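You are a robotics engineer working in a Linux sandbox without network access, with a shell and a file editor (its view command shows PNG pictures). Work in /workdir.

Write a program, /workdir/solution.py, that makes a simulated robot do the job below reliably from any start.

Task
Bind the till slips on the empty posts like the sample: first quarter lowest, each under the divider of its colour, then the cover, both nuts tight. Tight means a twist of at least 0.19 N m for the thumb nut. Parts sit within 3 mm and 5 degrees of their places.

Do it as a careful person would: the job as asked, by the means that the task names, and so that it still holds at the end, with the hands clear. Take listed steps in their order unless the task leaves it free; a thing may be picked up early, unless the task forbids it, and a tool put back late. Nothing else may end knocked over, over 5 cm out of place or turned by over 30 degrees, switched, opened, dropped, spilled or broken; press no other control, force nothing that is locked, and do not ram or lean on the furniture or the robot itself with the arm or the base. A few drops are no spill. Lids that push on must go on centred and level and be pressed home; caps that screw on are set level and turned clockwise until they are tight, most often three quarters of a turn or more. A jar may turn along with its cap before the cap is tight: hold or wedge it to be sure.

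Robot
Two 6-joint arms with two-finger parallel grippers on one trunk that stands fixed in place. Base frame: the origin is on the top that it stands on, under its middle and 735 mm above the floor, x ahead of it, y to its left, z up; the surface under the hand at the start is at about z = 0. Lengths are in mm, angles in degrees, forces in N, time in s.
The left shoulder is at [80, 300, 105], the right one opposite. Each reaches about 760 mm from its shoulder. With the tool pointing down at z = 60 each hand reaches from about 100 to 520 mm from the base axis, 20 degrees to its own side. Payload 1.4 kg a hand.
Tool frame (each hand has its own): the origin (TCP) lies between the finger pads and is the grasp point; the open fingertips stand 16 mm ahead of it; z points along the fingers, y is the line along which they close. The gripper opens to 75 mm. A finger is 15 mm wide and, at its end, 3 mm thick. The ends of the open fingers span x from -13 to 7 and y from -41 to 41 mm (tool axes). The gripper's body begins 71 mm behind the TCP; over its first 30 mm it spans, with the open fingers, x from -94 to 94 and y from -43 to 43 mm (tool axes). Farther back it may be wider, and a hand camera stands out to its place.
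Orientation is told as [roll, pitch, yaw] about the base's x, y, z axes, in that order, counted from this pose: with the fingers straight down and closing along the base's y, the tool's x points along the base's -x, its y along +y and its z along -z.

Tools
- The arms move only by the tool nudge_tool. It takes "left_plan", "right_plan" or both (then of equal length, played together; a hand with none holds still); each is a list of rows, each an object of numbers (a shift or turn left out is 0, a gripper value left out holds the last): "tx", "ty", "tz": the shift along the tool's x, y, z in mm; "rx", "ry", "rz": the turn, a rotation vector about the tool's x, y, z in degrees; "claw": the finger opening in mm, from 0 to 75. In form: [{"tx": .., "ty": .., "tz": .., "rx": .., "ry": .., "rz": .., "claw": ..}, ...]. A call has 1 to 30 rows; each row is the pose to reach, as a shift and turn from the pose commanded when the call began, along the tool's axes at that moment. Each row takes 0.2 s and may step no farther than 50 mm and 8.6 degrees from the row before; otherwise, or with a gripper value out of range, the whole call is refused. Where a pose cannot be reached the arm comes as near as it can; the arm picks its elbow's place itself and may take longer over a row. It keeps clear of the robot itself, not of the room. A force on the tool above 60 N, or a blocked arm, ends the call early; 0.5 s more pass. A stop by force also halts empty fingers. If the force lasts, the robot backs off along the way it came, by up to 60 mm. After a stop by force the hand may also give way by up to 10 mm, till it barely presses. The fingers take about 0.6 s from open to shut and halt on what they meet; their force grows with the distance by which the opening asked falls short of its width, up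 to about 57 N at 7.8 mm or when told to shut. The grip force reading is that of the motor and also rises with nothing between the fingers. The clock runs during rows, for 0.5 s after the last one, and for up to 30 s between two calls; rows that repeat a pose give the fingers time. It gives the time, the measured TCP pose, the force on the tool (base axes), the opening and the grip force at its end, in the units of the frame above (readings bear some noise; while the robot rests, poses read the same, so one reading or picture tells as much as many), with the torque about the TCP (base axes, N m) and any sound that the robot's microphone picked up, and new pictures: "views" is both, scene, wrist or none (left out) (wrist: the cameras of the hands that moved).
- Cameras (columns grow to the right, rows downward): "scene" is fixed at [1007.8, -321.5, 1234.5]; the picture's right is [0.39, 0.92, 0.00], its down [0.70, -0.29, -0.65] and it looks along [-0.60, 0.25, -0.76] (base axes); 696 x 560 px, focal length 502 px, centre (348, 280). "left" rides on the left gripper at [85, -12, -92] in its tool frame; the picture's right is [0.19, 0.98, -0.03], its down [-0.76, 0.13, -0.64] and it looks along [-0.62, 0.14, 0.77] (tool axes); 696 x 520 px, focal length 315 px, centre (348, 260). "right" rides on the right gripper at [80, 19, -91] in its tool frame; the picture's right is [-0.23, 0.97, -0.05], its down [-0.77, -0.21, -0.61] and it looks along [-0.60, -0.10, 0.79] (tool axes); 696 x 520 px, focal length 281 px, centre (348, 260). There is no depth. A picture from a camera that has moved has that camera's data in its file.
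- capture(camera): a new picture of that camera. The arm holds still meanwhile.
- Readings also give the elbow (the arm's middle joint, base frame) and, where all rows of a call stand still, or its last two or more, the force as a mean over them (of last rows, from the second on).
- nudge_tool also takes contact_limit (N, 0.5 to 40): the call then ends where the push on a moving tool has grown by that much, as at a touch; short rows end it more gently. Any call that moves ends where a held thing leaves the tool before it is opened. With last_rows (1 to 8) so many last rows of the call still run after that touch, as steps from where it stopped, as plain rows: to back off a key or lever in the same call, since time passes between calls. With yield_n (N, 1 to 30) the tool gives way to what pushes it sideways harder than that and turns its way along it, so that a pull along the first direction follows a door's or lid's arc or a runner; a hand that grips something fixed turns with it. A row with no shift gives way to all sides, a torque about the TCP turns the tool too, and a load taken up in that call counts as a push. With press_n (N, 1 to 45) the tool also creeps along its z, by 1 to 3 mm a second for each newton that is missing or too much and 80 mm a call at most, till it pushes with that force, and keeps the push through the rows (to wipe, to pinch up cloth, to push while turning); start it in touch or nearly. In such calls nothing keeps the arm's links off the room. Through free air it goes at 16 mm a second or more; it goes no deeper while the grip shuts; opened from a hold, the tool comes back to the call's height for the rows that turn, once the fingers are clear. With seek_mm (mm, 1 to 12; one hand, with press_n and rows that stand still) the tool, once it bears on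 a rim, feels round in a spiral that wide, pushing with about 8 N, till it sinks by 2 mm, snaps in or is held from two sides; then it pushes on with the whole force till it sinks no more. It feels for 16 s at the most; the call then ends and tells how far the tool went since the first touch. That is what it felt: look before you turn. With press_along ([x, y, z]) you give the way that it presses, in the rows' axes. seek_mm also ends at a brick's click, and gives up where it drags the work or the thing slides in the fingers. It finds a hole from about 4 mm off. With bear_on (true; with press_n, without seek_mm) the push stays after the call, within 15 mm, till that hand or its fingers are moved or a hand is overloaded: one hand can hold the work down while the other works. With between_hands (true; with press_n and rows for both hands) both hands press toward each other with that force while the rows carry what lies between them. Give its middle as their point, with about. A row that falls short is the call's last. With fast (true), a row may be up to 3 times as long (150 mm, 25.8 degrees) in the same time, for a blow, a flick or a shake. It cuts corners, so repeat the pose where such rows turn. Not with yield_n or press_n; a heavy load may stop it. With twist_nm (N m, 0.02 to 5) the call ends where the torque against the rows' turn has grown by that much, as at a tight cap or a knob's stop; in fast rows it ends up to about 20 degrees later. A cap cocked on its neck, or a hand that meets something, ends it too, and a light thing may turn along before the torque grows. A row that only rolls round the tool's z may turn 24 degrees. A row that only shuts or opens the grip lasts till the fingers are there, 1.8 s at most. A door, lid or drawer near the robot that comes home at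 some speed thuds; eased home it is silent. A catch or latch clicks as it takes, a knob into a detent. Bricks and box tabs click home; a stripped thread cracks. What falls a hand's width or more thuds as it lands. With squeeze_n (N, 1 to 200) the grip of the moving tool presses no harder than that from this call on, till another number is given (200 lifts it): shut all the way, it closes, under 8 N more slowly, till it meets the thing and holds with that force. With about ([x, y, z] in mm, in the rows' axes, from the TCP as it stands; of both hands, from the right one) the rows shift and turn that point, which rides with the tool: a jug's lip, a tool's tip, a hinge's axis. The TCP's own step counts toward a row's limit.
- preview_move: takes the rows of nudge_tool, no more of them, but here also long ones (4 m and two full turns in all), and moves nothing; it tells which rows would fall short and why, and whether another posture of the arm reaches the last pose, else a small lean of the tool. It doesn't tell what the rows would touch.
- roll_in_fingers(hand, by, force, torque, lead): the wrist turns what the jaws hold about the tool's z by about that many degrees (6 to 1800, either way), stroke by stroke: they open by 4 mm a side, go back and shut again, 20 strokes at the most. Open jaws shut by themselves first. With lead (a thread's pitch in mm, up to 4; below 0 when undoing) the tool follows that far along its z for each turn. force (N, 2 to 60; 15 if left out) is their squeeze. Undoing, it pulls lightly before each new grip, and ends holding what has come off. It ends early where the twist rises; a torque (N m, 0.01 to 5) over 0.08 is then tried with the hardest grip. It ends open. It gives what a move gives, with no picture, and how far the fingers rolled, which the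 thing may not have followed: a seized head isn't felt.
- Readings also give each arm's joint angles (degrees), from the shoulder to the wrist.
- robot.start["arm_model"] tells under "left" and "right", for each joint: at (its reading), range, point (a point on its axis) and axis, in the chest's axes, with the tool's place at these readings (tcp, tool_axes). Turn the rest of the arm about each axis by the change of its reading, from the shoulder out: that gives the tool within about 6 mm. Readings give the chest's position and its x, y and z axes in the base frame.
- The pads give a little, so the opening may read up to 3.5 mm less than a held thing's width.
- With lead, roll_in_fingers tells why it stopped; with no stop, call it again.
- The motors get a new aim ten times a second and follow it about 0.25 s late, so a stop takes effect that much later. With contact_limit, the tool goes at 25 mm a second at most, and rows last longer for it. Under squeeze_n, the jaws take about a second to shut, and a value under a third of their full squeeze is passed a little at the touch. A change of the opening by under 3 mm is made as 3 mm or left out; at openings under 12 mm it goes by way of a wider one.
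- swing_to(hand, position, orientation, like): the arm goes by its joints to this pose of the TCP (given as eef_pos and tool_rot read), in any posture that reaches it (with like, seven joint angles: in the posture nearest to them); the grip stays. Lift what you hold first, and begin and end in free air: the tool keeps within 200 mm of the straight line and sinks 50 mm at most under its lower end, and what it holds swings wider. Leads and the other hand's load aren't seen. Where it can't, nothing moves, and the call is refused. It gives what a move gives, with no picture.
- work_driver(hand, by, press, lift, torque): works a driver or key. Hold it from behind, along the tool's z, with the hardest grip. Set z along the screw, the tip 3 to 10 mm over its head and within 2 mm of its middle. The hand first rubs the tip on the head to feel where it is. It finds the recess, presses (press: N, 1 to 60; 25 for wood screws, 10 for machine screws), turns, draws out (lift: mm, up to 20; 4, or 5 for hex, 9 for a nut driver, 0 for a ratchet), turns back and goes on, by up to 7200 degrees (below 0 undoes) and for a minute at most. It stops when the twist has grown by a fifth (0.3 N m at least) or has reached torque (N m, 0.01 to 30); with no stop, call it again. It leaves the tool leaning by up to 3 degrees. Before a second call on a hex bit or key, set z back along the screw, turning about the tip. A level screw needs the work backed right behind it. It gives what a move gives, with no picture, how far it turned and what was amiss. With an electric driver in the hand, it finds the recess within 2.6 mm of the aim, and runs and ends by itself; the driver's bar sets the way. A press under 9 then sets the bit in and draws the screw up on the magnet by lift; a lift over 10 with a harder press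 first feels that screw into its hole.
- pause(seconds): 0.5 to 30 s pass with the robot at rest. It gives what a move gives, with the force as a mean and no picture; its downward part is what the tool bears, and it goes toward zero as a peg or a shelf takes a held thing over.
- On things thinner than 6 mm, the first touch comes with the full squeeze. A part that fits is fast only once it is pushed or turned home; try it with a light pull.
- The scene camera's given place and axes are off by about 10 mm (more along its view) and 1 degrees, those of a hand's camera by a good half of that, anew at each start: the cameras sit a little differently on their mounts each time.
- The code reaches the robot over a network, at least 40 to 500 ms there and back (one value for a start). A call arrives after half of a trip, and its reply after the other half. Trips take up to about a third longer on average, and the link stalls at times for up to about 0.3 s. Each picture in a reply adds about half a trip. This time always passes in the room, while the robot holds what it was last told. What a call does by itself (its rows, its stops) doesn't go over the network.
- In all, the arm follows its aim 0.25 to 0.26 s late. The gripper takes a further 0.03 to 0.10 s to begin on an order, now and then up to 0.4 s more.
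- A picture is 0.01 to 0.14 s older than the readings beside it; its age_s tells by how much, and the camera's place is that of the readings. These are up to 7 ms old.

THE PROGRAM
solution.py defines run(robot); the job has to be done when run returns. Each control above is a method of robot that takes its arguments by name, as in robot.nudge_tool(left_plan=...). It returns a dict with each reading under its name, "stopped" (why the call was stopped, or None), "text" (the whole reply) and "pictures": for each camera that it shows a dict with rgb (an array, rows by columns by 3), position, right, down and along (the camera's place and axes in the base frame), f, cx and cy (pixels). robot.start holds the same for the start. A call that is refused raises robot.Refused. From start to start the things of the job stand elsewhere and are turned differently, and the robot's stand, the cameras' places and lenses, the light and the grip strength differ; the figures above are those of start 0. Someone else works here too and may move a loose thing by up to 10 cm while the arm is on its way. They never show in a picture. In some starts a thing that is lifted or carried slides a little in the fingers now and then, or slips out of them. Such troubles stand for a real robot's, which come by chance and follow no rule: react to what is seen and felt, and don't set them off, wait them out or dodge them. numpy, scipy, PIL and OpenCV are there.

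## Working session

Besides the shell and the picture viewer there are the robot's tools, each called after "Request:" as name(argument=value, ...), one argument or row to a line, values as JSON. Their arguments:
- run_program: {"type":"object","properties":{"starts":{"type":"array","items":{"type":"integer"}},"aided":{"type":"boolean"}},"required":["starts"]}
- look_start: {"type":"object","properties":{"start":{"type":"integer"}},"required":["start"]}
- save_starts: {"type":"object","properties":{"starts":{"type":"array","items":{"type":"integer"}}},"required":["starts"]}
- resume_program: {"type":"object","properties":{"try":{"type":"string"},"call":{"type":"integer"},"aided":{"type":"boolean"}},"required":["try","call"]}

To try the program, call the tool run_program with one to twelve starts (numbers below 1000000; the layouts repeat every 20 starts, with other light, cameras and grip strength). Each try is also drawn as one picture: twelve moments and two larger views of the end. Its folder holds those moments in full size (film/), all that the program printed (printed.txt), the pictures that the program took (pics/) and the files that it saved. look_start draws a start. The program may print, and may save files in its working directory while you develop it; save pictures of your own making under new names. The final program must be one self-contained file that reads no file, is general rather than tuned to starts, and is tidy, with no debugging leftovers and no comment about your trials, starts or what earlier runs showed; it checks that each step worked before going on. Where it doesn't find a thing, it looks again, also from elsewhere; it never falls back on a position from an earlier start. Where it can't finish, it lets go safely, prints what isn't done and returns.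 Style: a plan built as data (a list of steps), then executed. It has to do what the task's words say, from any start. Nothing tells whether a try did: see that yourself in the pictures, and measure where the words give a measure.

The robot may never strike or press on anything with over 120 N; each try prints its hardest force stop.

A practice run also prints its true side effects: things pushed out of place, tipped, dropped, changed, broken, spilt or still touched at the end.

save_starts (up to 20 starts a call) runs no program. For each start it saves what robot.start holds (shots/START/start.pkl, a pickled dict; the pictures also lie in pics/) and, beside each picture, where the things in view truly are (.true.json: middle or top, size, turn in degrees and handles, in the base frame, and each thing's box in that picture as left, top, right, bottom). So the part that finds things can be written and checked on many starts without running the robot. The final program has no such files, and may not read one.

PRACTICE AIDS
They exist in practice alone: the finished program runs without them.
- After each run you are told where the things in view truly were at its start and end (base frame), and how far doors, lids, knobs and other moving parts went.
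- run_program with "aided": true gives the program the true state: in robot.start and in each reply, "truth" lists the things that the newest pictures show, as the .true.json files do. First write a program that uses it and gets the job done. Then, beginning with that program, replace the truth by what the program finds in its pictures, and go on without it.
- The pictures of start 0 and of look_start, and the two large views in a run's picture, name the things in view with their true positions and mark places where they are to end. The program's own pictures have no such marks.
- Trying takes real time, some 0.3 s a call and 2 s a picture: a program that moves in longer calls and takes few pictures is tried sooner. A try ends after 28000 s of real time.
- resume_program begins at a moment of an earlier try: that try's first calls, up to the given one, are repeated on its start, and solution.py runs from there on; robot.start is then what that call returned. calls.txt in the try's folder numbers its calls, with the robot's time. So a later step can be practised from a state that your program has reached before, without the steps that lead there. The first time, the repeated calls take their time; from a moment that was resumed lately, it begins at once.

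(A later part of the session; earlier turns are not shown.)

```bash
cd /workdir; ls runs/004_start0 runs/004_start0/*/; cut -c1-330 runs/004_start0/printed.txt | grep -v '^right_\|^chest' | head -96; head -5 runs/004_start0/calls.txt
```

```text
runs/004_start0:
calls.txt
film
film.png
log.pkl
pics
printed.txt
solution.py

runs/004_start0/film/:
00_0s.png
01_6s.png
02_17s.png
03_22s.png
04_28s.png
05_38s.png
06_44s.png
07_54s.png
08_60s.png
09_66s.png
10_77s.png
11_77s.png

runs/004_start0/pics/:
000_left.json
000_left.png
000_right.json
000_right.png
000_scene.json
000_scene.png
096_left.json
096_left.png
/workdir/runs/004_start0 ['Refused', 'start']
up20 0.8 [396.4, 296.0, 129.9] [-0.2, 1.3, -0.1] [0.5, 25.8, 0.0, 72.0, 83.5, 89.8, 0.4] [2.9, -0.2, -0.2] None
time_s: 0.8
left_eef_pos: [396.4, 296.0, 129.9]
left_tool_rot: [-0.2, 1.3, -0.1]
left_ft_force: [2.9, -0.2, -0.2]
left_ft_torque: [0.0, -0.07, 0.02]
left_grip_width: 75.0
left_grip_force: 0.0
left_joint angles: [0.5, 25.8, 0.0, 72.0, 83.5, 89.8, 0.4]
left_elbow: [195.1, 299.0, 343.1]
left joints allow a turn about the tool's z of: [120.0, -120.0]
zero 1.6 [396.8, 296.5, 129.7] [-0.2, 1.2, 0.0] [0.4, 25.8, 0.0, 72.0, 83.4, 89.8, 0.4] [-1.3, 0.0, -0.6] None
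zero 2.5 [396.8, 296.5, 129.7] [-0.2, 1.2, 0.0] [0.4, 25.8, 0.0, 72.0, 83.4, 89.8, 0.4] [-0.5, 0.2, -1.1] None
zero 3.3 [396.8, 296.5, 129.7] [-0.2, 1.2, 0.0] [0.4, 25.8, 0.0, 72.0, 83.4, 89.8, 0.4] [0.0, -0.6, -0.2] None
tx2 4.1 [396.3, 296.5, 129.8] [-0.2, 1.3, 0.0] [0.4, 25.8, 0.0, 72.0, 83.5, 89.8, 0.4] [-0.7, 0.2, -0.9] None
tx2 4.9 [395.9, 296.3, 129.6] [-0.2, 1.4, 0.0] [0.5, 25.8, 0.0, 72.1, 83.5, 89.8, 0.4] [0.3, 0.2, 0.8] None
tx2 5.8 [392.6, 296.1, 129.9] [-0.2, 1.6, -0.1] [0.5, 25.1, 0.0, 73.0, 83.5, 89.8, 0.4] [1.6, 0.5, 1.2] None
tx2 6.6 [390.0, 296.3, 129.2] [-0.2, 1.7, -0.1] [0.5, 24.6, 0.0, 73.8, 83.3, 89.8, 0.4] [6.5, 1.0, 2.5] None
tx2 7.4 [388.4, 295.8, 129.1] [-0.2, 1.8, -0.1] [0.5, 24.3, 0.0, 74.4, 83.1, 89.8, 0.4] [1.6, 0.0, 0.4] None
tx2 8.2 [387.6, 296.3, 129.8] [-0.2, 1.8, -0.1] [0.5, 24.1, 0.0, 74.6, 83.1, 89.8, 0.4] [0.8, 0.2, 0.2] None
tx2 9.1 [384.4, 296.4, 129.6] [-0.2, 1.8, -0.1] [0.5, 23.4, 0.0, 75.6, 82.9, 89.8, 0.4] [2.3, 0.2, -0.1] None
tx2 9.9 [382.3, 296.5, 130.2] [-0.2, 1.8, 0.0] [0.4, 22.8, 0.0, 76.3, 82.7, 89.8, 0.4] [6.8, -0.7, 2.1] None
tx-2 10.7 [382.3, 296.0, 130.2] [-0.2, 1.8, -0.1] [0.5, 22.8, 0.0, 76.3, 82.7, 89.8, 0.4] [-1.3, 0.3, -1.8] None
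tx-2 11.5 [384.8, 296.2, 131.6] [-0.2, 1.3, -0.1] [0.5, 22.9, 0.0, 75.7, 82.7, 89.8, 0.4] [-0.9, 0.8, -0.1] None
tx-2 12.4 [387.7, 295.9, 130.9] [-0.2, 1.2, -0.1] [0.5, 23.5, 0.0, 75.0, 82.7, 89.8, 0.5] [-1.5, 0.6, -1.2] None
tx-2 13.2 [389.7, 296.6, 131.7] [-0.2, 1.1, 0.0] [0.4, 24.1, 0.0, 74.1, 83.0, 89.8, 0.4] [-5.9, 0.0, -2.8] None
tx-2 14.0 [391.6, 296.2, 131.1] [-0.2, 1.0, 0.0] [0.5, 24.4, 0.0, 73.6, 83.0, 89.8, 0.4] [-1.6, -0.2, -0.5] None
tx-2 14.8 [393.6, 296.2, 131.3] [-0.2, 0.9, 0.0] [0.5, 24.8, 0.0, 73.0, 83.2, 89.8, 0.4] [1.6, 0.3, 0.1] None
tx-2 15.7 [394.6, 296.4, 130.6] [-0.2, 1.2, 0.0] [0.4, 25.3, 0.0, 72.5, 83.4, 89.8, 0.4] [-2.7, 0.2, -0.5] None
tx-2 16.5 [397.0, 296.4, 130.4] [-0.2, 1.1, 0.0] [0.4, 25.8, 0.0, 71.8, 83.5, 89.8, 0.4] [-2.7, 1.1, -0.4] None
ty2 17.3 [397.2, 296.9, 130.8] [-0.2, 1.1, 0.0] [0.4, 25.9, 0.0, 71.6, 83.6, 89.8, 0.4] [-0.4, -0.5, 0.6] None
ty2 18.2 [397.0, 299.3, 130.7] [-0.2, 1.2, 0.0] [0.0, 25.9, 0.0, 71.6, 83.7, 89.8, 0.0] [-2.1, -0.7, -0.9] None
ty2 19.0 [398.5, 301.1, 131.2] [-0.2, 1.1, 0.0] [-0.3, 26.1, 0.0, 71.1, 83.8, 89.8, -0.2] [-2.4, -0.1, -1.6] None
ty2 19.8 [398.0, 303.1, 131.0] [-0.2, 1.1, 0.0] [-0.5, 26.1, 0.0, 71.3, 83.8, 89.8, -0.5] [1.7, -0.8, 1.0] None
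ty2 20.6 [397.5, 305.2, 130.9] [-0.2, 1.2, 0.1] [-0.9, 26.1, 0.0, 71.2, 83.9, 89.8, -0.8] [-1.1, -1.0, 0.1] None
ty2 21.6 [397.9, 307.5, 130.9] [-0.2, 1.1, 0.0] [-1.2, 26.0, 0.0, 71.3, 83.8, 89.8, -1.2] [6.4, 0.5, 2.6] None
ty2 22.4 [397.5, 309.5, 131.0] [-0.2, 1.3, 0.1] [-1.5, 26.1, 0.0, 71.2, 83.9, 89.8, -1.4] [-1.2, 0.8, -0.7] None
ty2 23.2 [397.5, 311.8, 131.2] [-0.2, 1.2, 0.1] [-1.8, 26.1, 0.0, 71.3, 83.8, 89.8, -1.8] [1.8, -0.5, 0.8] None
ty-2 24.1 [397.3, 310.9, 131.0] [-0.2, 1.3, 0.0] [-1.7, 26.1, 0.0, 71.2, 83.9, 89.8, -1.7] [-0.9, 0.7, -0.2] None
ty-2 24.9 [397.5, 309.8, 131.1] [-0.2, 1.2, 0.0] [-1.5, 26.1, 0.0, 71.2, 84.0, 89.8, -1.6] [-1.1, 0.4, -0.9] None
ty-2 25.9 [397.4, 307.6, 131.3] [-0.2, 1.3, -0.1] [-1.2, 26.2, 0.0, 71.1, 84.1, 89.8, -1.3] [-7.7, 1.2, -3.4] None
ty-2 26.8 [397.9, 305.9, 131.4] [-0.2, 1.2, 0.0] [-1.0, 26.2, 0.0, 71.0, 84.0, 89.8, -1.0] [-2.8, 0.2, -0.8] None
ty-2 27.6 [398.0, 302.9, 131.7] [-0.2, 1.2, -0.1] [-0.5, 26.1, 0.0, 71.0, 84.0, 89.8, -0.6] [1.7, 1.6, -0.3] None
ty-2 28.4 [398.3, 301.0, 131.5] [-0.2, 1.1, -0.1] [-0.2, 26.2, 0.0, 71.0, 83.9, 89.8, -0.3] [-0.5, 0.5, 0.1] None
ty-2 29.3 [398.5, 298.6, 131.6] [-0.2, 1.0, -0.1] [0.1, 26.1, 0.0, 71.0, 83.9, 89.8, 0.1] [6.1, 0.4, 2.7] None
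ty-2 30.1 [398.2, 297.1, 131.5] [-0.2, 1.1, -0.1] [0.3, 26.2, 0.0, 71.0, 83.9, 89.8, 0.3] [1.0, 0.2, -0.2] None
tz2 30.9 [396.6, 297.7, 128.5] [-0.2, 1.6, 0.0] [0.3, 26.1, 0.0, 71.8, 83.6, 89.8, 0.2] [2.1, 0.1, 0.6] None
tz2 31.7 [397.0, 297.6, 127.5] [-0.2, 1.5, 0.0] [0.2, 26.1, 0.0, 72.1, 83.3, 89.8, 0.2] [1.0, 0.4, 0.2] None
tz2 32.6 [396.3, 297.7, 123.5] [-0.2, 1.8, 0.0] [0.3, 26.1, 0.0, 73.1, 82.6, 89.8, 0.2] [1.3, 0.5, 0.4] None
tz2 33.4 [397.2, 297.5, 122.9] [-0.2, 1.6, -0.1] [0.3, 26.2, 0.0, 73.0, 82.4, 89.8, 0.2] [-3.2, 0.0, -0.5] None
tz2 34.2 [397.1, 297.6, 121.3] [-0.2, 1.6, 0.0] [0.3, 26.1, 0.0, 73.5, 82.0, 89.8, 0.3] [0.7, 0.1, 0.1] None
tz2 35.1 [396.1, 297.5, 118.2] [-0.2, 1.8, 0.0] [0.3, 26.0, 0.0, 74.4, 81.4, 89.8, 0.3] [2.0, -0.3, 0.7] None
tz2 35.9 [396.6, 297.2, 115.9] [-0.2, 1.7, 0.0] [0.3, 26.1, 0.0, 74.8, 80.8, 89.8, 0.3] [0.4, 0.6, 0.5] None
tz2 36.7 [397.5, 297.6, 114.1] [-0.2, 1.6, 0.0] [0.3, 26.1, 0.0, 75.2, 80.3, 89.8, 0.3] [1.4, 0.4, 1.3] None
tz-2 37.6 [397.1, 297.4, 114.5] [-0.2, 1.7, 0.0] [0.3, 26.1, 0.0, 75.2, 80.5, 89.8, 0.3] [-0.6, 0.3, -0.6] None
tz-2 38.4 [397.3, 297.1, 116.8] [-0.2, 1.6, 0.0] [0.3, 26.1, 0.0, 74.6, 80.9, 89.8, 0.3] [-5.4, 1.7, -3.6] None
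tz-2 39.2 [397.7, 297.2, 119.4] [-0.2, 1.5, 0.0] [0.3, 26.1, 0.0, 74.0, 81.5, 89.8, 0.3] [-2.5, 0.3, -1.5] None
tz-2 40.1 [397.8, 297.6, 123.2] [-0.2, 1.4, 0.0] [0.3, 26.1, 0.0, 73.0, 82.3, 89.8, 0.3] [-7.0, -0.1, -3.1] None
tz-2 40.9 [397.4, 297.9, 125.1] [-0.2, 1.4, 0.0] [0.2, 26.1, 0.0, 72.7, 82.6, 89.8, 0.2] [-1.6, -0.2, -0.7] None
tz-2 41.7 [397.5, 298.2, 126.5] [-0.2, 1.3, 0.1] [0.2, 26.1, 0.0, 72.4, 82.9, 89.8, 0.3] [-1.1, 1.0, -0.4] None
tz-2 42.5 [397.6, 297.3, 128.6] [-0.2, 1.3, 0.0] [0.3, 26.1, 0.0, 71.8, 83.4, 89.8, 0.3] [-1.5, 0.2, -0.9] None
tz-2 43.4 [396.8, 297.1, 130.3] [-0.2, 1.4, 0.0] [0.3, 26.1, 0.0, 71.5, 83.8, 89.8, 0.3] [0.0, 0.9, -0.3] None
rx1 44.2 [397.0, 296.4, 130.0] [-1.2, 1.4, 0.0] [0.0, 26.1, 0.0, 71.6, 83.7, 88.8, 0.0] [-1.0, -0.8, -0.7] None
rx1 45.0 [398.0, 296.0, 130.8] [-2.1, 1.2, -0.1] [-0.3, 26.2, 0.0, 71.1, 83.9, 87.9, -0.4] [-0.8, 0.2, -0.5] None
rx1 45.9 [398.0, 296.0, 131.1] [-2.9, 1.2, -0.1] [-0.7, 26.1, 0.0, 71.2, 83.9, 87.1, -0.8] [4.9, -0.5, 1.7] None
rx1 46.7 [397.9, 295.8, 131.1] [-4.0, 1.2, 0.0] [-1.1, 26.2, 0.0, 71.1, 84.0, 86.0, -1.1] [0.7, -1.0, 0.4] None
rx1 47.6 [397.2, 296.4, 130.8] [-4.9, 1.3, 0.1] [-1.6, 26.1, 0.0, 71.4, 83.9, 85.2, -1.5] [2.2, -0.3, 1.5] None
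rx-1 48.4 [397.2, 296.6, 130.7] [-4.5, 1.3, 0.0] [-1.4, 26.1, 0.0, 71.4, 83.9, 85.6, -1.4] [0.9, 0.1, 1.1] None
rx-1 49.2 [397.0, 297.2, 130.5] [-3.5, 1.4, 0.0] [-1.1, 26.2, 0.0, 71.4, 84.0, 86.5, -1.1] [-1.9, -0.6, -1.2] None
rx-1 50.1 [397.0, 297.2, 130.4] [-2.6, 1.4, 0.0] [-0.7, 26.1, 0.0, 71.4, 84.0, 87.4, -0.8] [-0.9, 0.3, -0.7] None
rx-1 51.0 [396.7, 297.2, 130.1] [-1.5, 1.6, 0.0] [-0.3, 26.2, 0.0, 71.5, 83.9, 88.5, -0.2] [-4.5, -0.4, -2.9] None
rx-1 51.8 [396.9, 296.3, 130.1] [-0.4, 1.4, -0.1] [0.4, 26.1, 0.0, 71.5, 83.8, 89.6, 0.3] [5.3, 1.1, 1.6] None
ry1 52.7 [397.4, 296.1, 130.9] [-0.4, 2.0, -0.1] [0.4, 26.8, 0.0, 70.4, 84.8, 89.6, 0.4] [-4.8, 0.8, -1.9] None
ry1 53.5 [397.5, 296.0, 130.1] [-0.3, 3.2, -0.1] [0.5, 28.1, 0.0, 68.9, 86.2, 89.7, 0.4] [-2.5, -0.7, -2.0] None
ry1 54.3 [398.0, 296.5, 130.4] [-0.3, 4.0, 0.0] [0.4, 29.1, 0.0, 67.5, 87.4, 89.7, 0.4] [-2.1, 0.6, -1.2] None
ry1 55.1 [396.3, 296.9, 128.5] [-0.3, 4.7, 0.0] [0.3, 29.4, 0.0, 67.7, 87.6, 89.7, 0.3] [-0.4, 0.3, -0.6] None
ry1 56.0 [396.4, 296.9, 128.4] [-0.3, 4.7, 0.0] [0.4, 29.4, 0.0, 67.7, 87.6, 89.7, 0.3] [-1.9, -0.2, -1.4] None
ry-1 56.8 [395.6, 296.6, 125.5] [-0.2, 4.6, 0.1] [0.4, 29.0, 0.0, 68.9, 86.7, 89.8, 0.5] [-3.9, -0.1, -1.7] None
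ry-1 57.6 [395.5, 296.4, 126.9] [-0.2, 3.5, 0.1] [0.4, 27.8, 0.0, 70.2, 85.5, 89.8, 0.5] [2.5, 0.0, 0.1] None
ry-1 58.5 [396.4, 296.0, 127.9] [-0.3, 2.4, 0.0] [0.5, 26.9, 0.0, 71.0, 84.5, 89.7, 0.5] [6.6, -0.3, 2.1] None
ry-1 59.3 [396.1, 296.8, 127.6] [-0.2, 1.4, 0.1] [0.4, 25.8, 0.0, 72.5, 83.0, 89.8, 0.5] [5.0, 0.3, 1.9] None
ry-1 60.1 [396.3, 296.9, 127.5] [-0.3, 0.4, 0.1] [0.3, 24.8, 0.0, 73.7, 81.8, 89.7, 0.5] [7.0, 0.8, 2.4] None
rz1 61.0 [396.0, 296.1, 127.3] [-0.4, 0.5, -0.8] [0.5, 24.9, 0.0, 73.7, 81.9, 89.6, -0.3] [3.4, 0.6, 1.0] None
rz1 61.8 [396.0, 297.0, 127.8] [-0.2, 0.3, -1.4] [0.6, 24.6, 0.0, 73.9, 81.8, 89.8, -0.8] [1.7, -0.3, 0.0] None
rz1 62.6 [396.2, 296.9, 127.7] [-0.3, 0.3, -2.5] [0.6, 24.6, 0.0, 73.9, 81.7, 89.7, -1.8] [0.9, 0.4, 1.0] None
rz1 63.4 [395.7, 296.8, 127.7] [-0.3, 0.4, -3.6] [0.8, 24.7, 0.0, 73.9, 81.9, 89.7, -2.8] [0.1, 0.6, -0.1] None
rz1 64.3 [395.5, 296.9, 127.5] [-0.1, 0.4, -4.8] [1.0, 24.6, 0.0, 74.1, 81.7, 90.0, -3.7] [-1.4, 0.0, -1.5] None
rz-1 65.1 [394.9, 296.9, 127.3] [-0.2, 0.3, -4.2] [0.9, 24.4, 0.0, 74.3, 81.6, 89.8, -3.3] [-2.7, 0.4, -1.8] None
rz-1 65.9 [394.9, 296.6, 127.5] [-0.3, 0.4, -3.2] [0.8, 24.5, 0.0, 74.3, 81.7, 89.7, -2.5] [-6.2, -0.6, -3.5] None
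rz-1 66.7 [396.0, 295.9, 128.2] [-0.2, 0.1, -2.5] [0.8, 24.4, 0.0, 74.1, 81.6, 89.8, -1.7] [-1.2, 0.0, -0.1] None
rz-1 67.6 [395.8, 295.3, 128.3] [-0.2, 0.1, -1.3] [0.8, 24.4, 0.0, 74.1, 81.6, 89.8, -0.6] [-1.3, -0.2, -1.0] None
rz-1 68.4 [396.9, 294.4, 129.3] [-0.2, -0.2, -0.3] [0.8, 24.4, 0.0, 73.9, 81.6, 89.8, 0.4] [4.0, -0.3, 1.9] None
{'stopped': None, 'text': 'left hand would fall short: row 1 (row 1: joint 4 at its end (1 is at the shoulder); short by 257.0 mm and 0.0 degrees; no clear posture reaches the last pose from here)', 'left hand would fall short': 'row 1 (row 1: joint 4 at its end (1 is at the shoulder); short by 257.0 mm and 0.0 degrees; no clear
dict_keys(['stopped', 'text', 'taken', 'truth', 'pictures']) taken
swing 69.8 [350.7, 239.9, 129.7] [0.0, 0.3, 29.8] [6.5, 13.1, 0.0, 88.9, 78.2, 89.8, 36.3] [5.9, 0.6, 1.4] None
1 0.8 s nudge_tool
2 1.6 s nudge_tool
3 2.5 s nudge_tool
4 3.3 s nudge_tool
5 4.1 s nudge_tool
```

```bash
cd /workdir; cat > dev/kin.py <<'E'
import numpy as np
from scipy.spatial.transform import Rotation as Ro
R0=np.diag([-1.,1,-1])
LO=np.array([-148,-88,2,-88,2,-118.]);HI=np.array([173,118,175,88,178,118.])
PTS=np.array([[60,300,65],[80,300,105],[80,300,369],[325,300,429],[325,300,355],[325,300,355.]])
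AX=np.array([[0,0,-1],[0,1,0],[0,1,0],[0,1,0],[1,0,0],[0,0,1.]])
Q0=np.array([0,0,90,90,90,0.])
def pose(R,p):
    T=np.eye(4);T[:3,:3]=R;T[:3,3]=p;return T
def rv(v): return Ro.from_rotvec(np.radians(v)).as_matrix()
M=np.diag([1,-1,1,1.])
def fk(hand,q,frames=False):
    T=np.eye(4);fr=[]
    for p,a,d in zip(PTS,AX,np.asarray(q)-Q0):
        fr.append((T[:3,:3]@p+T[:3,3],T[:3,:3]@a))
        R=rv(a*d);T=T@pose(R,p-R@p)
    T=T@pose(R0,[281,300,188.7])
    if hand=='right': T=M@T@M
    return (T,fr) if frames else T
def ik(hand,T):
    T=np.asarray(T)
    if hand=='right': T=M@T@M
    x,y,z,p=[T[...,:3,i] for i in range(4)]
    W=p-44*x-166.3*z-[60,300,105]
    az=np.arctan2(W[...,1],W[...,0]);c,s=np.cos(az),np.sin(az)
    r=np.hypot(W[...,0],W[...,1])-20
    zr=z[...,0]*c+z[...,1]*s; zn=-z[...,0]*s+z[...,1]*c
    lean=np.arctan2(zr,-z[...,2])
    q5=np.arcsin(np.clip(zn,-1,1))
    xn=-x[...,0]*s+x[...,1]*c; yn=-y[...,0]*s+y[...,1]*c
    q6=np.arctan2(-xn,yn)
    a=r-74*np.sin(lean);b=W[...,2]+74*np.cos(lean)
    L1,L2=264,np.hypot(245,60);d=np.hypot(a,b)
    with np.errstate(invalid='ignore'):
        bend=np.arccos((d*d-L1*L1-L2*L2)/(2*L1*L2))
    q2=np.arctan2(a,b)-np.arctan2(L2*np.sin(bend),L1+L2*np.cos(bend))
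    q3=bend-np.arctan2(245,60)
    q4=-lean-q2-q3
    return np.degrees(np.stack([-az,q2,q3,q4,q5,q6],-1))+Q0
def margin(q):
    return np.nan_to_num(np.minimum(q-LO,HI-q).min(-1),nan=-99)
def read(r,h):
    return pose(Ro.from_euler('xyz',r[h+'_tool_rot'],degrees=True).as_matrix()@R0,r[h+'_eef_pos'])
def q6(r,h): return np.delete(r[h+'_joint angles'],2)
def euler(T): return Ro.from_matrix(T[:3,:3]@R0).as_euler('xyz',degrees=True)
def campose(p): return pose(np.stack([p['right'],p['down'],p['along']],1),p['position'])
if __name__=='__main__':
    import pickle
    np.set_printoptions(precision=2,suppress=True,linewidth=200)
    log=pickle.load(open('/workdir/runs/004_start0/log.pkl','rb'))
    for r in [log[0],log[57],log[-2],log[-1]]:
        for h in ['left','right']:
            print(ik(h,read(r,h)),q6(r,h),fk(h,q6(r,h))[:3,3]-r[h+'_eef_pos'])
    rng=np.random.default_rng(0)
    for i in range(3):
        q=np.array([0,30,90,40,90,0])+rng.uniform(-40,40,6);print(q-ik('right',fk('right',q)))
E
python3 dev/kin.py
cat > solution.py <<'E'
import sys, pickle
sys.path.insert(0,'/workdir/dev')
from kin import *
def run(robot):
    log=[]
    rng=np.random.default_rng(1)
    for h,sg,ctr in (('left',1,[420,250]),('right',-1,[380,-30])):
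        X=np.linalg.inv(read(robot.start,h))@campose(robot.start['pictures'][h])
        log.append((h,robot.start,robot.start['pictures'][h]))
        qs=[]
        while len(qs)<22:
            q=rng.uniform([-40,-20,20,30,40,-115],[70,60,130,86,140,115])
            T=fk(h,q);C=T@X
            if T[2,3]<140 or C[2,3]<180 or C[2,2]>-0.7 or T[1,3]*sg<-50 or (T[1,3]>350 and T[2,3]<190): continue
            hit=C[:3,3]-C[:3,2]*C[2,3]/C[2,2]
            if abs(hit[0]-ctr[0])>90 or abs(hit[1]-ctr[1])>130: continue
            qs.append(q)
        qs.sort(key=lambda q:q[5])
        robot.nudge_tool(**{h+'_plan':[{'tz':-25}]})
        for q in [np.array([0,0,80,80,90,0.])]+qs+[np.array([-30,-20,100,80,90,0.])]:
            T=fk(h,q)
            try: robot.swing_to(hand=h,position=list(T[:3,3]),orientation=list(euler(T)),like=list(np.insert(q,2,0)))
            except robot.Refused as e: print('refused',e);continue
            r=robot.nudge_tool(**{h+'_plan':[{}]},views='wrist')
            log.append((h,r,r['pictures'][h]))
    pickle.dump(log,open('log.pkl','wb'))
E
```

```text
[ 0.43 25.78 76.45 79.17 89.79  0.43] [ 0.4 25.8 76.4 79.2 89.8  0.4] [0.08 0.26 0.1 ]
[ 0.48 26.55 73.53 82.22 89.78  0.37] [ 0.5 26.6 73.5 82.2 89.7  0.4] [ 0.2   0.41 -0.17]
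[-1.59 26.1  71.43 83.89 85.14 -1.5 ] [-1.6 26.1 71.4 83.9 85.2 -1.5] [0.07 0.25 0.12]
[ 0.46 26.55 73.53 82.21 89.69  0.36] [ 0.5 26.6 73.5 82.2 89.7  0.4] [ 0.2   0.21 -0.17]
[ 12.08  -3.05 106.41  57.28  93.72  11.86] [ 12.1  -3.1 106.4  57.3  93.7  11.8] [-0.11 -0.09  0.26]
[ 0.46 26.55 73.53 82.21 89.69  0.36] [ 0.5 26.6 73.5 82.2 89.7  0.4] [ 0.2   0.21 -0.17]
[ 6.82 12.37 89.6  77.9  90.34 36.32] [ 6.9 12.4 89.6 77.9 90.4 36.3] [-0.05 -0.2  -0.15]
[ 0.46 26.55 73.53 82.21 89.69  0.36] [ 0.5 26.6 73.5 82.3 89.7  0.4] [-0.21  0.21 -0.08]
[ 0.  0. -0.  0.  0.  0.]
[-0.  0. -0.  0.  0.  0.]
[-0.  0.  0. -0. -0. -0.]
```

Request:
run_program(
  starts=[0,4,9],
  aided=true,
)

```text
start 0: the program ran to its end; ended at 102 s after 98 calls; force stops 0; side effects: none; picture: runs/005_start0/film.png
truly, at the start (base frame, mm): file back middle [389.0, 240.0, 37.0], turned 66.0 degrees; yellow slip bundle middle [533.0, 350.0, 8.0], turned -16.0 degrees; yellow divider middle [211.0, -45.0, 11.0], turned 21.0 degrees; green slip bundle middle [502.0, 574.0, 8.0], turned 136.0 degrees; green divider middle [441.0, -28.0, 18.0], turned 64.0 degrees; blue slip bundle middle [489.0, 463.0, 8.0], turned 162.0 degrees; blue divider middle [239.0, 67.0, 13.0], turned -9.0 degrees; pink slip bundle middle [470.0, 111.0, 8.0], turned -83.0 degrees; pink divider middle [278.0, -128.0, 13.0], turned -156.0 degrees; file cover middle [451.0, -53.0, 15.0], turned -172.0 degrees; thumb nut middle [572.0, 263.0, 6.0], turned 41.0 degrees; thumb nut middle [543.0, 234.0, 10.0], turned 136.0 degrees; black desk pad middle [389.0, 202.0, 2.0], turned 86.0 degrees; finished slip file middle [357.0, 464.0, 39.0], turned 83.0 degrees; sample sign middle [286.0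, 474.0, 59.0], turned 86.0 degrees; wooden rest middle [448.0, -95.0, 8.0], turned 86.0 degrees
truly, at the end (base frame, mm): file back middle [389.0, 240.0, 37.0], turned 66.0 degrees; yellow slip bundle middle [533.0, 350.0, 8.0], turned -16.0 degrees; yellow divider middle [211.0, -45.0, 11.0], turned 21.0 degrees; green slip bundle middle [502.0, 574.0, 8.0], turned 136.0 degrees; green divider middle [441.0, -28.0, 18.0], turned 64.0 degrees; blue slip bundle middle [489.0, 463.0, 8.0], turned 162.0 degrees; blue divider middle [239.0, 67.0, 13.0], turned -9.0 degrees; pink slip bundle middle [470.0, 111.0, 8.0], turned -83.0 degrees; pink divider middle [278.0, -128.0, 13.0], turned -156.0 degrees; file cover middle [451.0, -53.0, 15.0], turned -172.0 degrees; thumb nut middle [572.0, 263.0, 6.0], turned 41.0 degrees; thumb nut middle [543.0, 234.0, 10.0], turned 136.0 degrees; sample sign middle [286.0, 474.0, 59.0], turned 86.0 degrees; finished slip file middle [357.0, 464.0, 39.0], turned 83.0 degrees; black desk pad middle [389.0, 202.0, 2.0], turned 86.0 degrees; wooden rest middle [289.0, -39.0, 8.0], turned 86.0 degrees

start 4: the program ran to its end; ended at 103 s after 98 calls; force stops 0; side effects: none; picture: runs/005_start4/film.png
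truly, at the start (base frame, mm): file back middle [370.0, 239.0, 32.0], turned 158.0 degrees; yellow slip bundle middle [540.0, 71.0, 1.0], turned -163.0 degrees; yellow divider middle [242.0, -47.0, 7.0], turned 30.0 degrees; green slip bundle middle [515.0, 590.0, 1.0], turned -87.0 degrees; green divider middle [566.0, -1.0, 10.0], turned 90.0 degrees; blue slip bundle middle [492.0, 361.0, 1.0], turned 172.0 degrees; blue divider middle [246.0, 73.0, 7.0], turned -24.0 degrees; pink slip bundle middle [486.0, 462.0, 1.0], turned 8.0 degrees; pink divider middle [309.0, -116.0, 8.0], turned -173.0 degrees; file cover middle [479.0, -32.0, 8.0], turned -166.0 degrees; thumb nut middle [544.0, 176.0, 3.0], turned -172.0 degrees; thumb nut middle [483.0, 143.0, 3.0], turned -36.0 degrees; black desk pad middle [400.0, 214.0, -5.0], turned 88.0 degrees; finished slip file middle [355.0, 467.0, 34.0], turned 85.0 degrees; sample sign middle [284.0, 474.0, 46.0], turned 88.0 degrees; wooden rest middle [473.0, -72.0, 1.0], turned 88.0 degrees
truly, at the end (base frame, mm): file back middle [370.0, 239.0, 32.0], turned 158.0 degrees; yellow slip bundle middle [540.0, 71.0, 1.0], turned -163.0 degrees; yellow divider middle [242.0, -47.0, 7.0], turned 30.0 degrees; green slip bundle middle [515.0, 590.0, 1.0], turned -87.0 degrees; green divider middle [566.0, -1.0, 10.0], turned 90.0 degrees; blue slip bundle middle [492.0, 361.0, 1.0], turned 172.0 degrees; blue divider middle [246.0, 73.0, 7.0], turned -24.0 degrees; pink slip bundle middle [486.0, 462.0, 1.0], turned 8.0 degrees; pink divider middle [309.0, -116.0, 8.0], turned -173.0 degrees; file cover middle [479.0, -32.0, 8.0], turned -166.0 degrees; thumb nut middle [544.0, 176.0, 3.0], turned -172.0 degrees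; thumb nut middle [483.0, 143.0, 3.0], turned -36.0 degrees; sample sign middle [284.0, 474.0, 46.0], turned 88.0 degrees; finished slip file middle [355.0, 467.0, 34.0], turned 85.0 degrees; black desk pad middle [400.0, 214.0, -5.0], turned 88.0 degrees; wooden rest middle [312.0, -26.0, 1.0], turned 88.0 degrees

start 9: the program ran to its end; ended at 101 s after 98 calls; force stops 0; side effects: none; picture: runs/005_start9/film.png
truly, at the start (base frame, mm): file back middle [336.0, 230.0, 37.0], turned 146.0 degrees; yellow slip bundle middle [473.0, 466.0, 7.0], turned 5.0 degrees; yellow divider middle [291.0, 57.0, 13.0], turned 174.0 degrees; green slip bundle middle [474.0, 358.0, 7.0], turned -4.0 degrees; green divider middle [445.0, -57.0, 16.0], turned -41.0 degrees; blue slip bundle middle [463.0, 39.0, 7.0], turned 0.0 degrees; blue divider middle [291.0, -42.0, 13.0], turned -178.0 degrees; pink slip bundle middle [477.0, 566.0, 7.0], turned -178.0 degrees; pink divider middle [239.0, -108.0, 14.0], turned -16.0 degrees; file cover middle [462.0, -41.0, 13.0], turned 1.0 degrees; thumb nut middle [524.0, 147.0, 9.0], turned -67.0 degrees; thumb nut middle [537.0, 281.0, 9.0], turned -142.0 degrees; black desk pad middle [385.0, 201.0, 0.0], turned 88.0 degrees; finished slip file middle [341.0, 456.0, 39.0], turned 85.0 degrees; sample sign middle [268.0, 464.0, 57.0], turned 88.0 degrees; wooden rest middle [458.0, -88.0, 7.0], turned 88.0 degrees
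truly, at the end (base frame, mm): file back middle [336.0, 230.0, 37.0], turned 146.0 degrees; yellow slip bundle middle [473.0, 466.0, 7.0], turned 5.0 degrees; yellow divider middle [291.0, 57.0, 13.0], turned 174.0 degrees; green slip bundle middle [474.0, 358.0, 7.0], turned -4.0 degrees; green divider middle [445.0, -57.0, 16.0], turned -41.0 degrees; blue slip bundle middle [463.0, 39.0, 7.0], turned 0.0 degrees; blue divider middle [291.0, -42.0, 13.0], turned -178.0 degrees; pink slip bundle middle [477.0, 566.0, 7.0], turned -178.0 degrees; pink divider middle [239.0, -108.0, 14.0], turned -16.0 degrees; file cover middle [462.0, -41.0, 13.0], turned 1.0 degrees; thumb nut middle [524.0, 147.0, 9.0], turned -67.0 degrees; thumb nut middle [537.0, 281.0, 9.0], turned -142.0 degrees; sample sign middle [268.0, 464.0, 57.0], turned 88.0 degrees; finished slip file middle [341.0, 456.0, 39.0], turned 85.0 degrees; black desk pad middle [385.0, 201.0, 0.0], turned 88.0 degrees; wooden rest middle [294.0, -37.0, 6.0], turned 93.0 degrees
```

```bash
cd /workdir; df -h /workdir | tail -1; cat > dev/mont.py <<'E'
import numpy as np,cv2
from PIL import Image
def mont(ims,path,cols=3,scale=1.0,labels=None):
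    h=max(i.shape[0] for i in ims);w=max(i.shape[1] for i in ims)
    h2,w2=int(h*scale),int(w*scale)
    rows=(len(ims)+cols-1)//cols
    out=np.zeros((rows*h2,cols*w2,3),np.uint8)
    for k,im in enumerate(ims):
        if im.ndim==2: im=np.dstack([im]*3)
        im=np.ascontiguousarray(im.astype(np.uint8))
        if scale!=1: im=cv2.resize(im,(int(im.shape[1]*scale),int(im.shape[0]*scale)),interpolation=cv2.INTER_AREA if scale<1 else cv2.INTER_CUBIC)
        if labels is not None:
            cv2.putText(im,str(labels[k]),(4,16),0,0.55,(0,0,0),3);cv2.putText(im,str(labels[k]),(4,16),0,0.55,(255,255,0),1)
        out[(k//cols)*h2:(k//cols)*h2+im.shape[0],(k%cols)*w2:(k%cols)*w2+im.shape[1]]=im
    Image.fromarray(out).save(path)
E
python3 - <<'E'
import sys,pickle;sys.path.insert(0,'/workdir/dev')
from mont import *
log=pickle.load(open('/workdir/runs/005_start0/log.pkl','rb'))
mont([l[2]['rgb'] for l in log[1::4]],'/workdir/v/a.png',4,0.65)
E
```

```text
/dev/vda        252G  1.8G   80G   3% /
```

View /workdir/v/a.png

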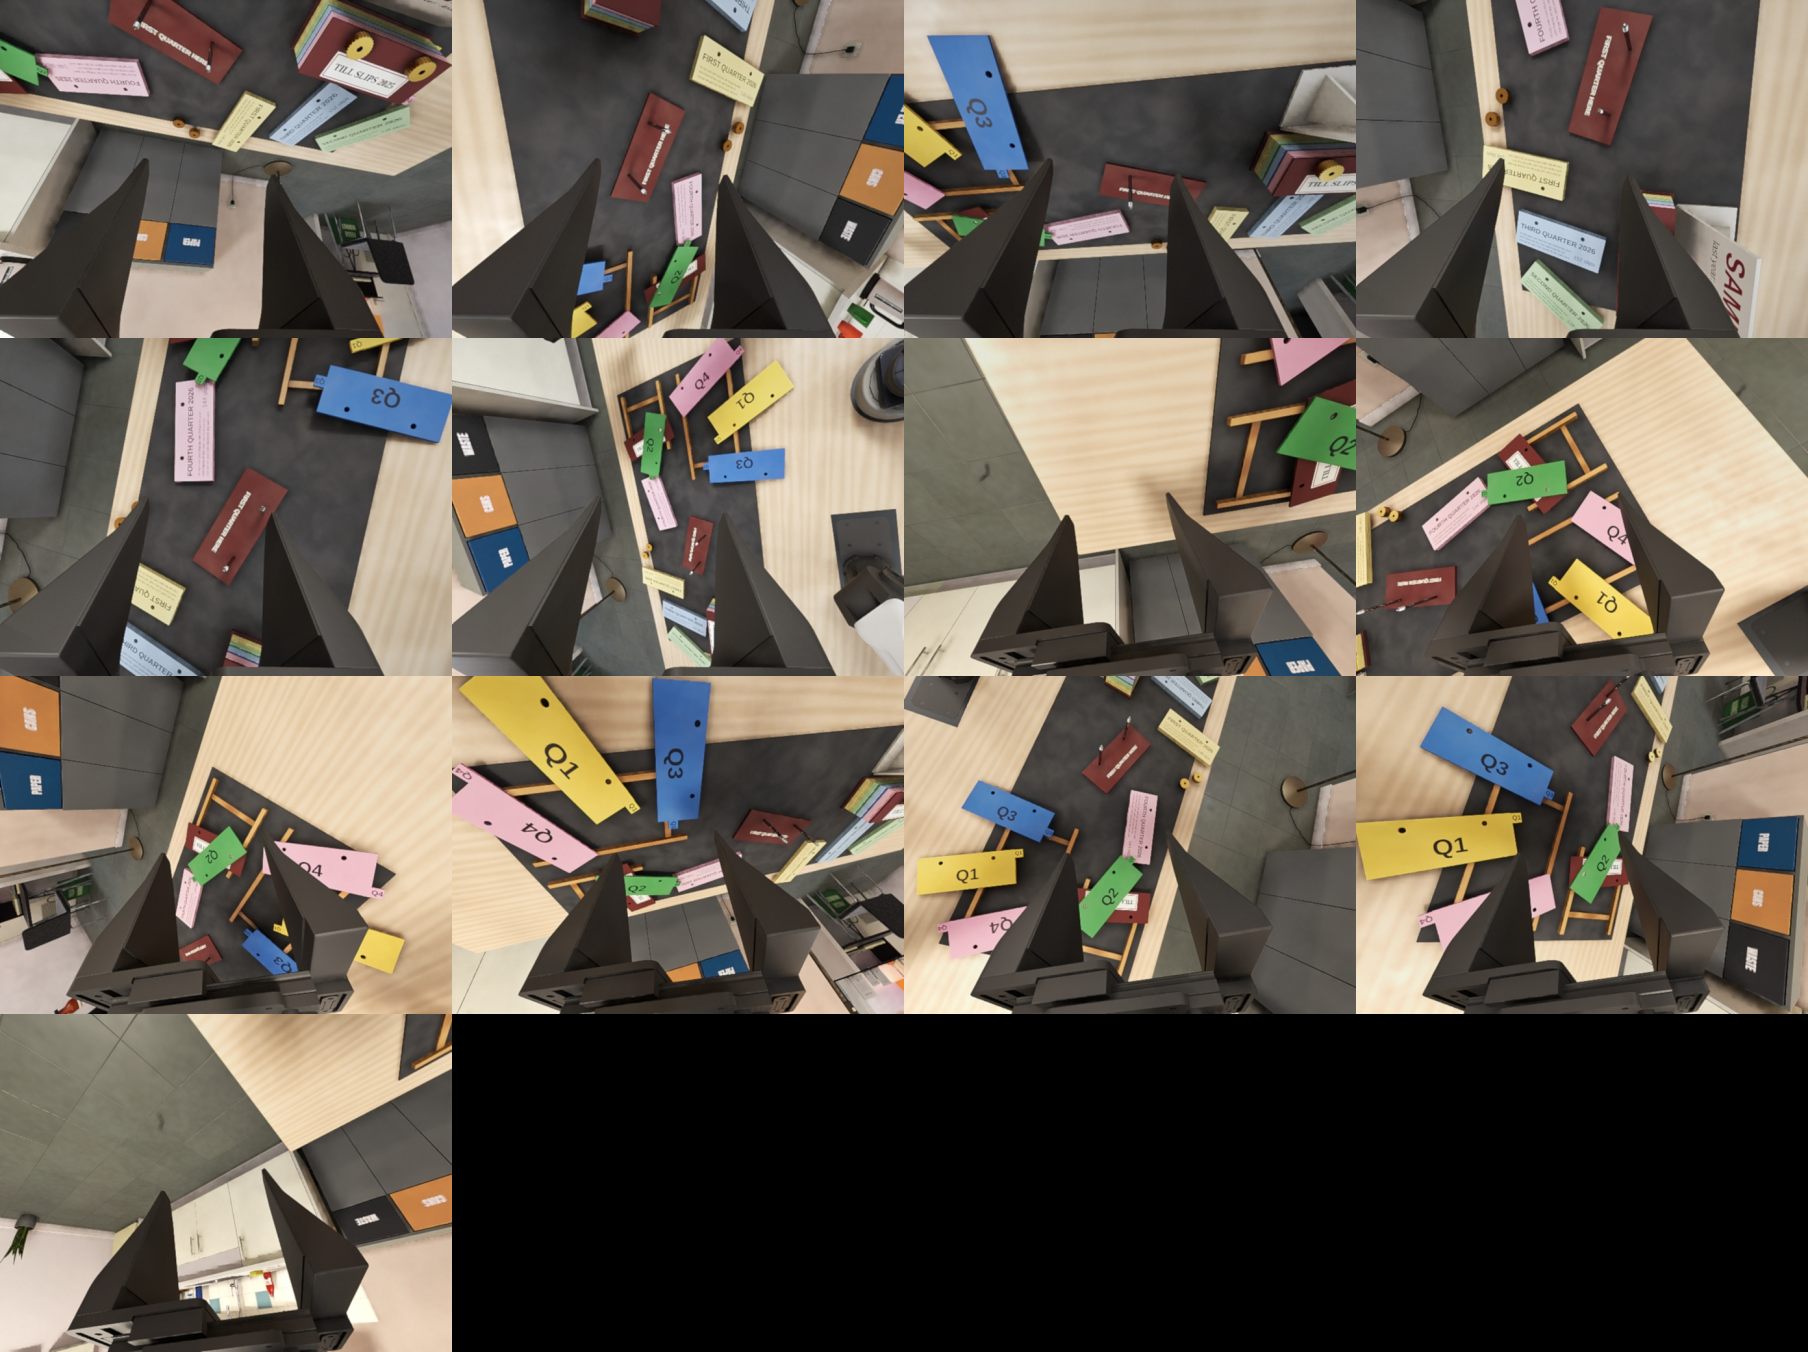

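```bash
cd /workdir; cat > dev/sfm.py <<'E'
# free-pose bundle adjustment on SIFT tracks: where do the cameras truly lie?
import sys,pickle;sys.path.insert(0,'/workdir/dev')
from kin import *
import cv2
from scipy.optimize import least_squares
from scipy.sparse import lil_matrix
np.set_printoptions(precision=2,suppress=True,linewidth=200)
run=sys.argv[1]
log=pickle.load(open(f'/workdir/runs/{run}/log.pkl','rb'))
log=[l for l in log if abs(q6(l[1],l[0])[0]+30)>1 or abs(q6(l[1],l[0])[1]+20)>1]
masks={}
for h in ['left','right']:
    st=np.stack([l[2]['rgb'].max(2) for l in log if l[0]==h])
    masks[h]=cv2.erode((np.percentile(st,95,axis=0)>150).astype(np.uint8),np.ones((9,9)))
sift=cv2.SIFT_create(contrastThreshold=0.02)
F=[]
res=0.6
def H(p,C,z=10):
    K=np.array([[p['f'],0,p['cx']-.5],[0,p['f'],p['cy']-.5],[0,0,1]])
    P=K@np.linalg.inv(C)[:3]
    return P@np.array([[0,res,100],[res,0,-300],[0,0,z],[0,0,1]])
for h,r,p in log:
    Hm=H(p,campose(p));sz=(1700,950)
    g=cv2.warpPerspective(cv2.cvtColor(p['rgb'],cv2.COLOR_RGB2GRAY),Hm,sz,flags=cv2.INTER_CUBIC|cv2.WARP_INVERSE_MAP)
    m=cv2.erode(cv2.warpPerspective(masks[h],Hm,sz,flags=cv2.WARP_INVERSE_MAP),np.ones((9,9)))
    k,d=sift.detectAndCompute(g,m)
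    xy=np.array([a.pt for a in k]);ok=np.array([a.size<14 for a in k])
    _,u=np.unique(np.round(xy,1),axis=0,return_inverse=True)
    F.append((xy[ok],d[ok],cv2.perspectiveTransform(xy[None],Hm)[0][ok]))
pairs=[]
bf=cv2.BFMatcher()
for i in range(len(F)):
    for j in range(i):
        mm=[a for a,b in bf.knnMatch(F[i][1],F[j][1],k=2) if a.distance<0.75*b.distance and np.linalg.norm(F[i][0][a.queryIdx]-F[j][0][a.trainIdx])*res<90]
        if len(mm)<12: continue
        a=np.array([m.queryIdx for m in mm]);b=np.array([m.trainIdx for m in mm])
        _,inl=cv2.findHomography(F[i][0][a],F[j][0][b],cv2.RANSAC,8)
        inl=inl.ravel()>0
        if inl.sum()>=10: pairs.append((i,j,F[i][2][a[inl]],F[j][2][b[inl]]))
print(len(pairs),sum(len(p[2]) for p in pairs))
I=np.concatenate([[p[0]]*len(p[2]) for p in pairs]);J=np.concatenate([[p[1]]*len(p[2]) for p in pairs])
A=np.concatenate([p[2] for p in pairs]);B=np.concatenate([p[3] for p in pairs])
pickle.dump(([(h,{k:v for k,v in r.items() if k!='pictures'},{k:v for k,v in p.items() if k!='rgb'}) for h,r,p in log],I,J,A,B),open(f'/workdir/dev/m_{run}.pkl','wb'))
print(np.bincount(np.r_[I,J]))
E
for s in 0 4 9; do python3 dev/sfm.py 005_start$s; done
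```

```text
1023 54185
[1259 1799 1213 1697 2845 2404 2684 1606 2071 1244 2134 2208 2551 1687 2390 1679 2977 2632 2516 2371 2302 2178 1364 2783  610 1345 1460 1742 3344 1407  590 2385 2178 2569 2961 3031 1932 2280 2927
 3270 3431 1900 2949 3096 2724 2927 3342 3376]
935 48727
[1404 2181  936 2627 1077 1396 2886 1933 2233 1794 2134 1104 1229 1504 2324 1300 2840 3343 2189 1938 1780  811 1735 1815  169 1550 2011 1977 2776 1724 1542 1218 2816 2192 2170 2653 2598 2596 2296
 2529 3122 2333 2776 2621 2885 2042 2441 1904]
930 51769
[ 855 1665 1358 1033  592 1614 1854 2206 1015 1637  695 1149 2196 2085 2244  691 2353 1722 1450 1944 1907 1027 1259 2044  140  980 3318 2794 1799 3414 1148 2188 2524 2747 3920 3849 3459 2498 3137
 3704 3406 3482 3058 3046 3218 3035 3279 2800]
```

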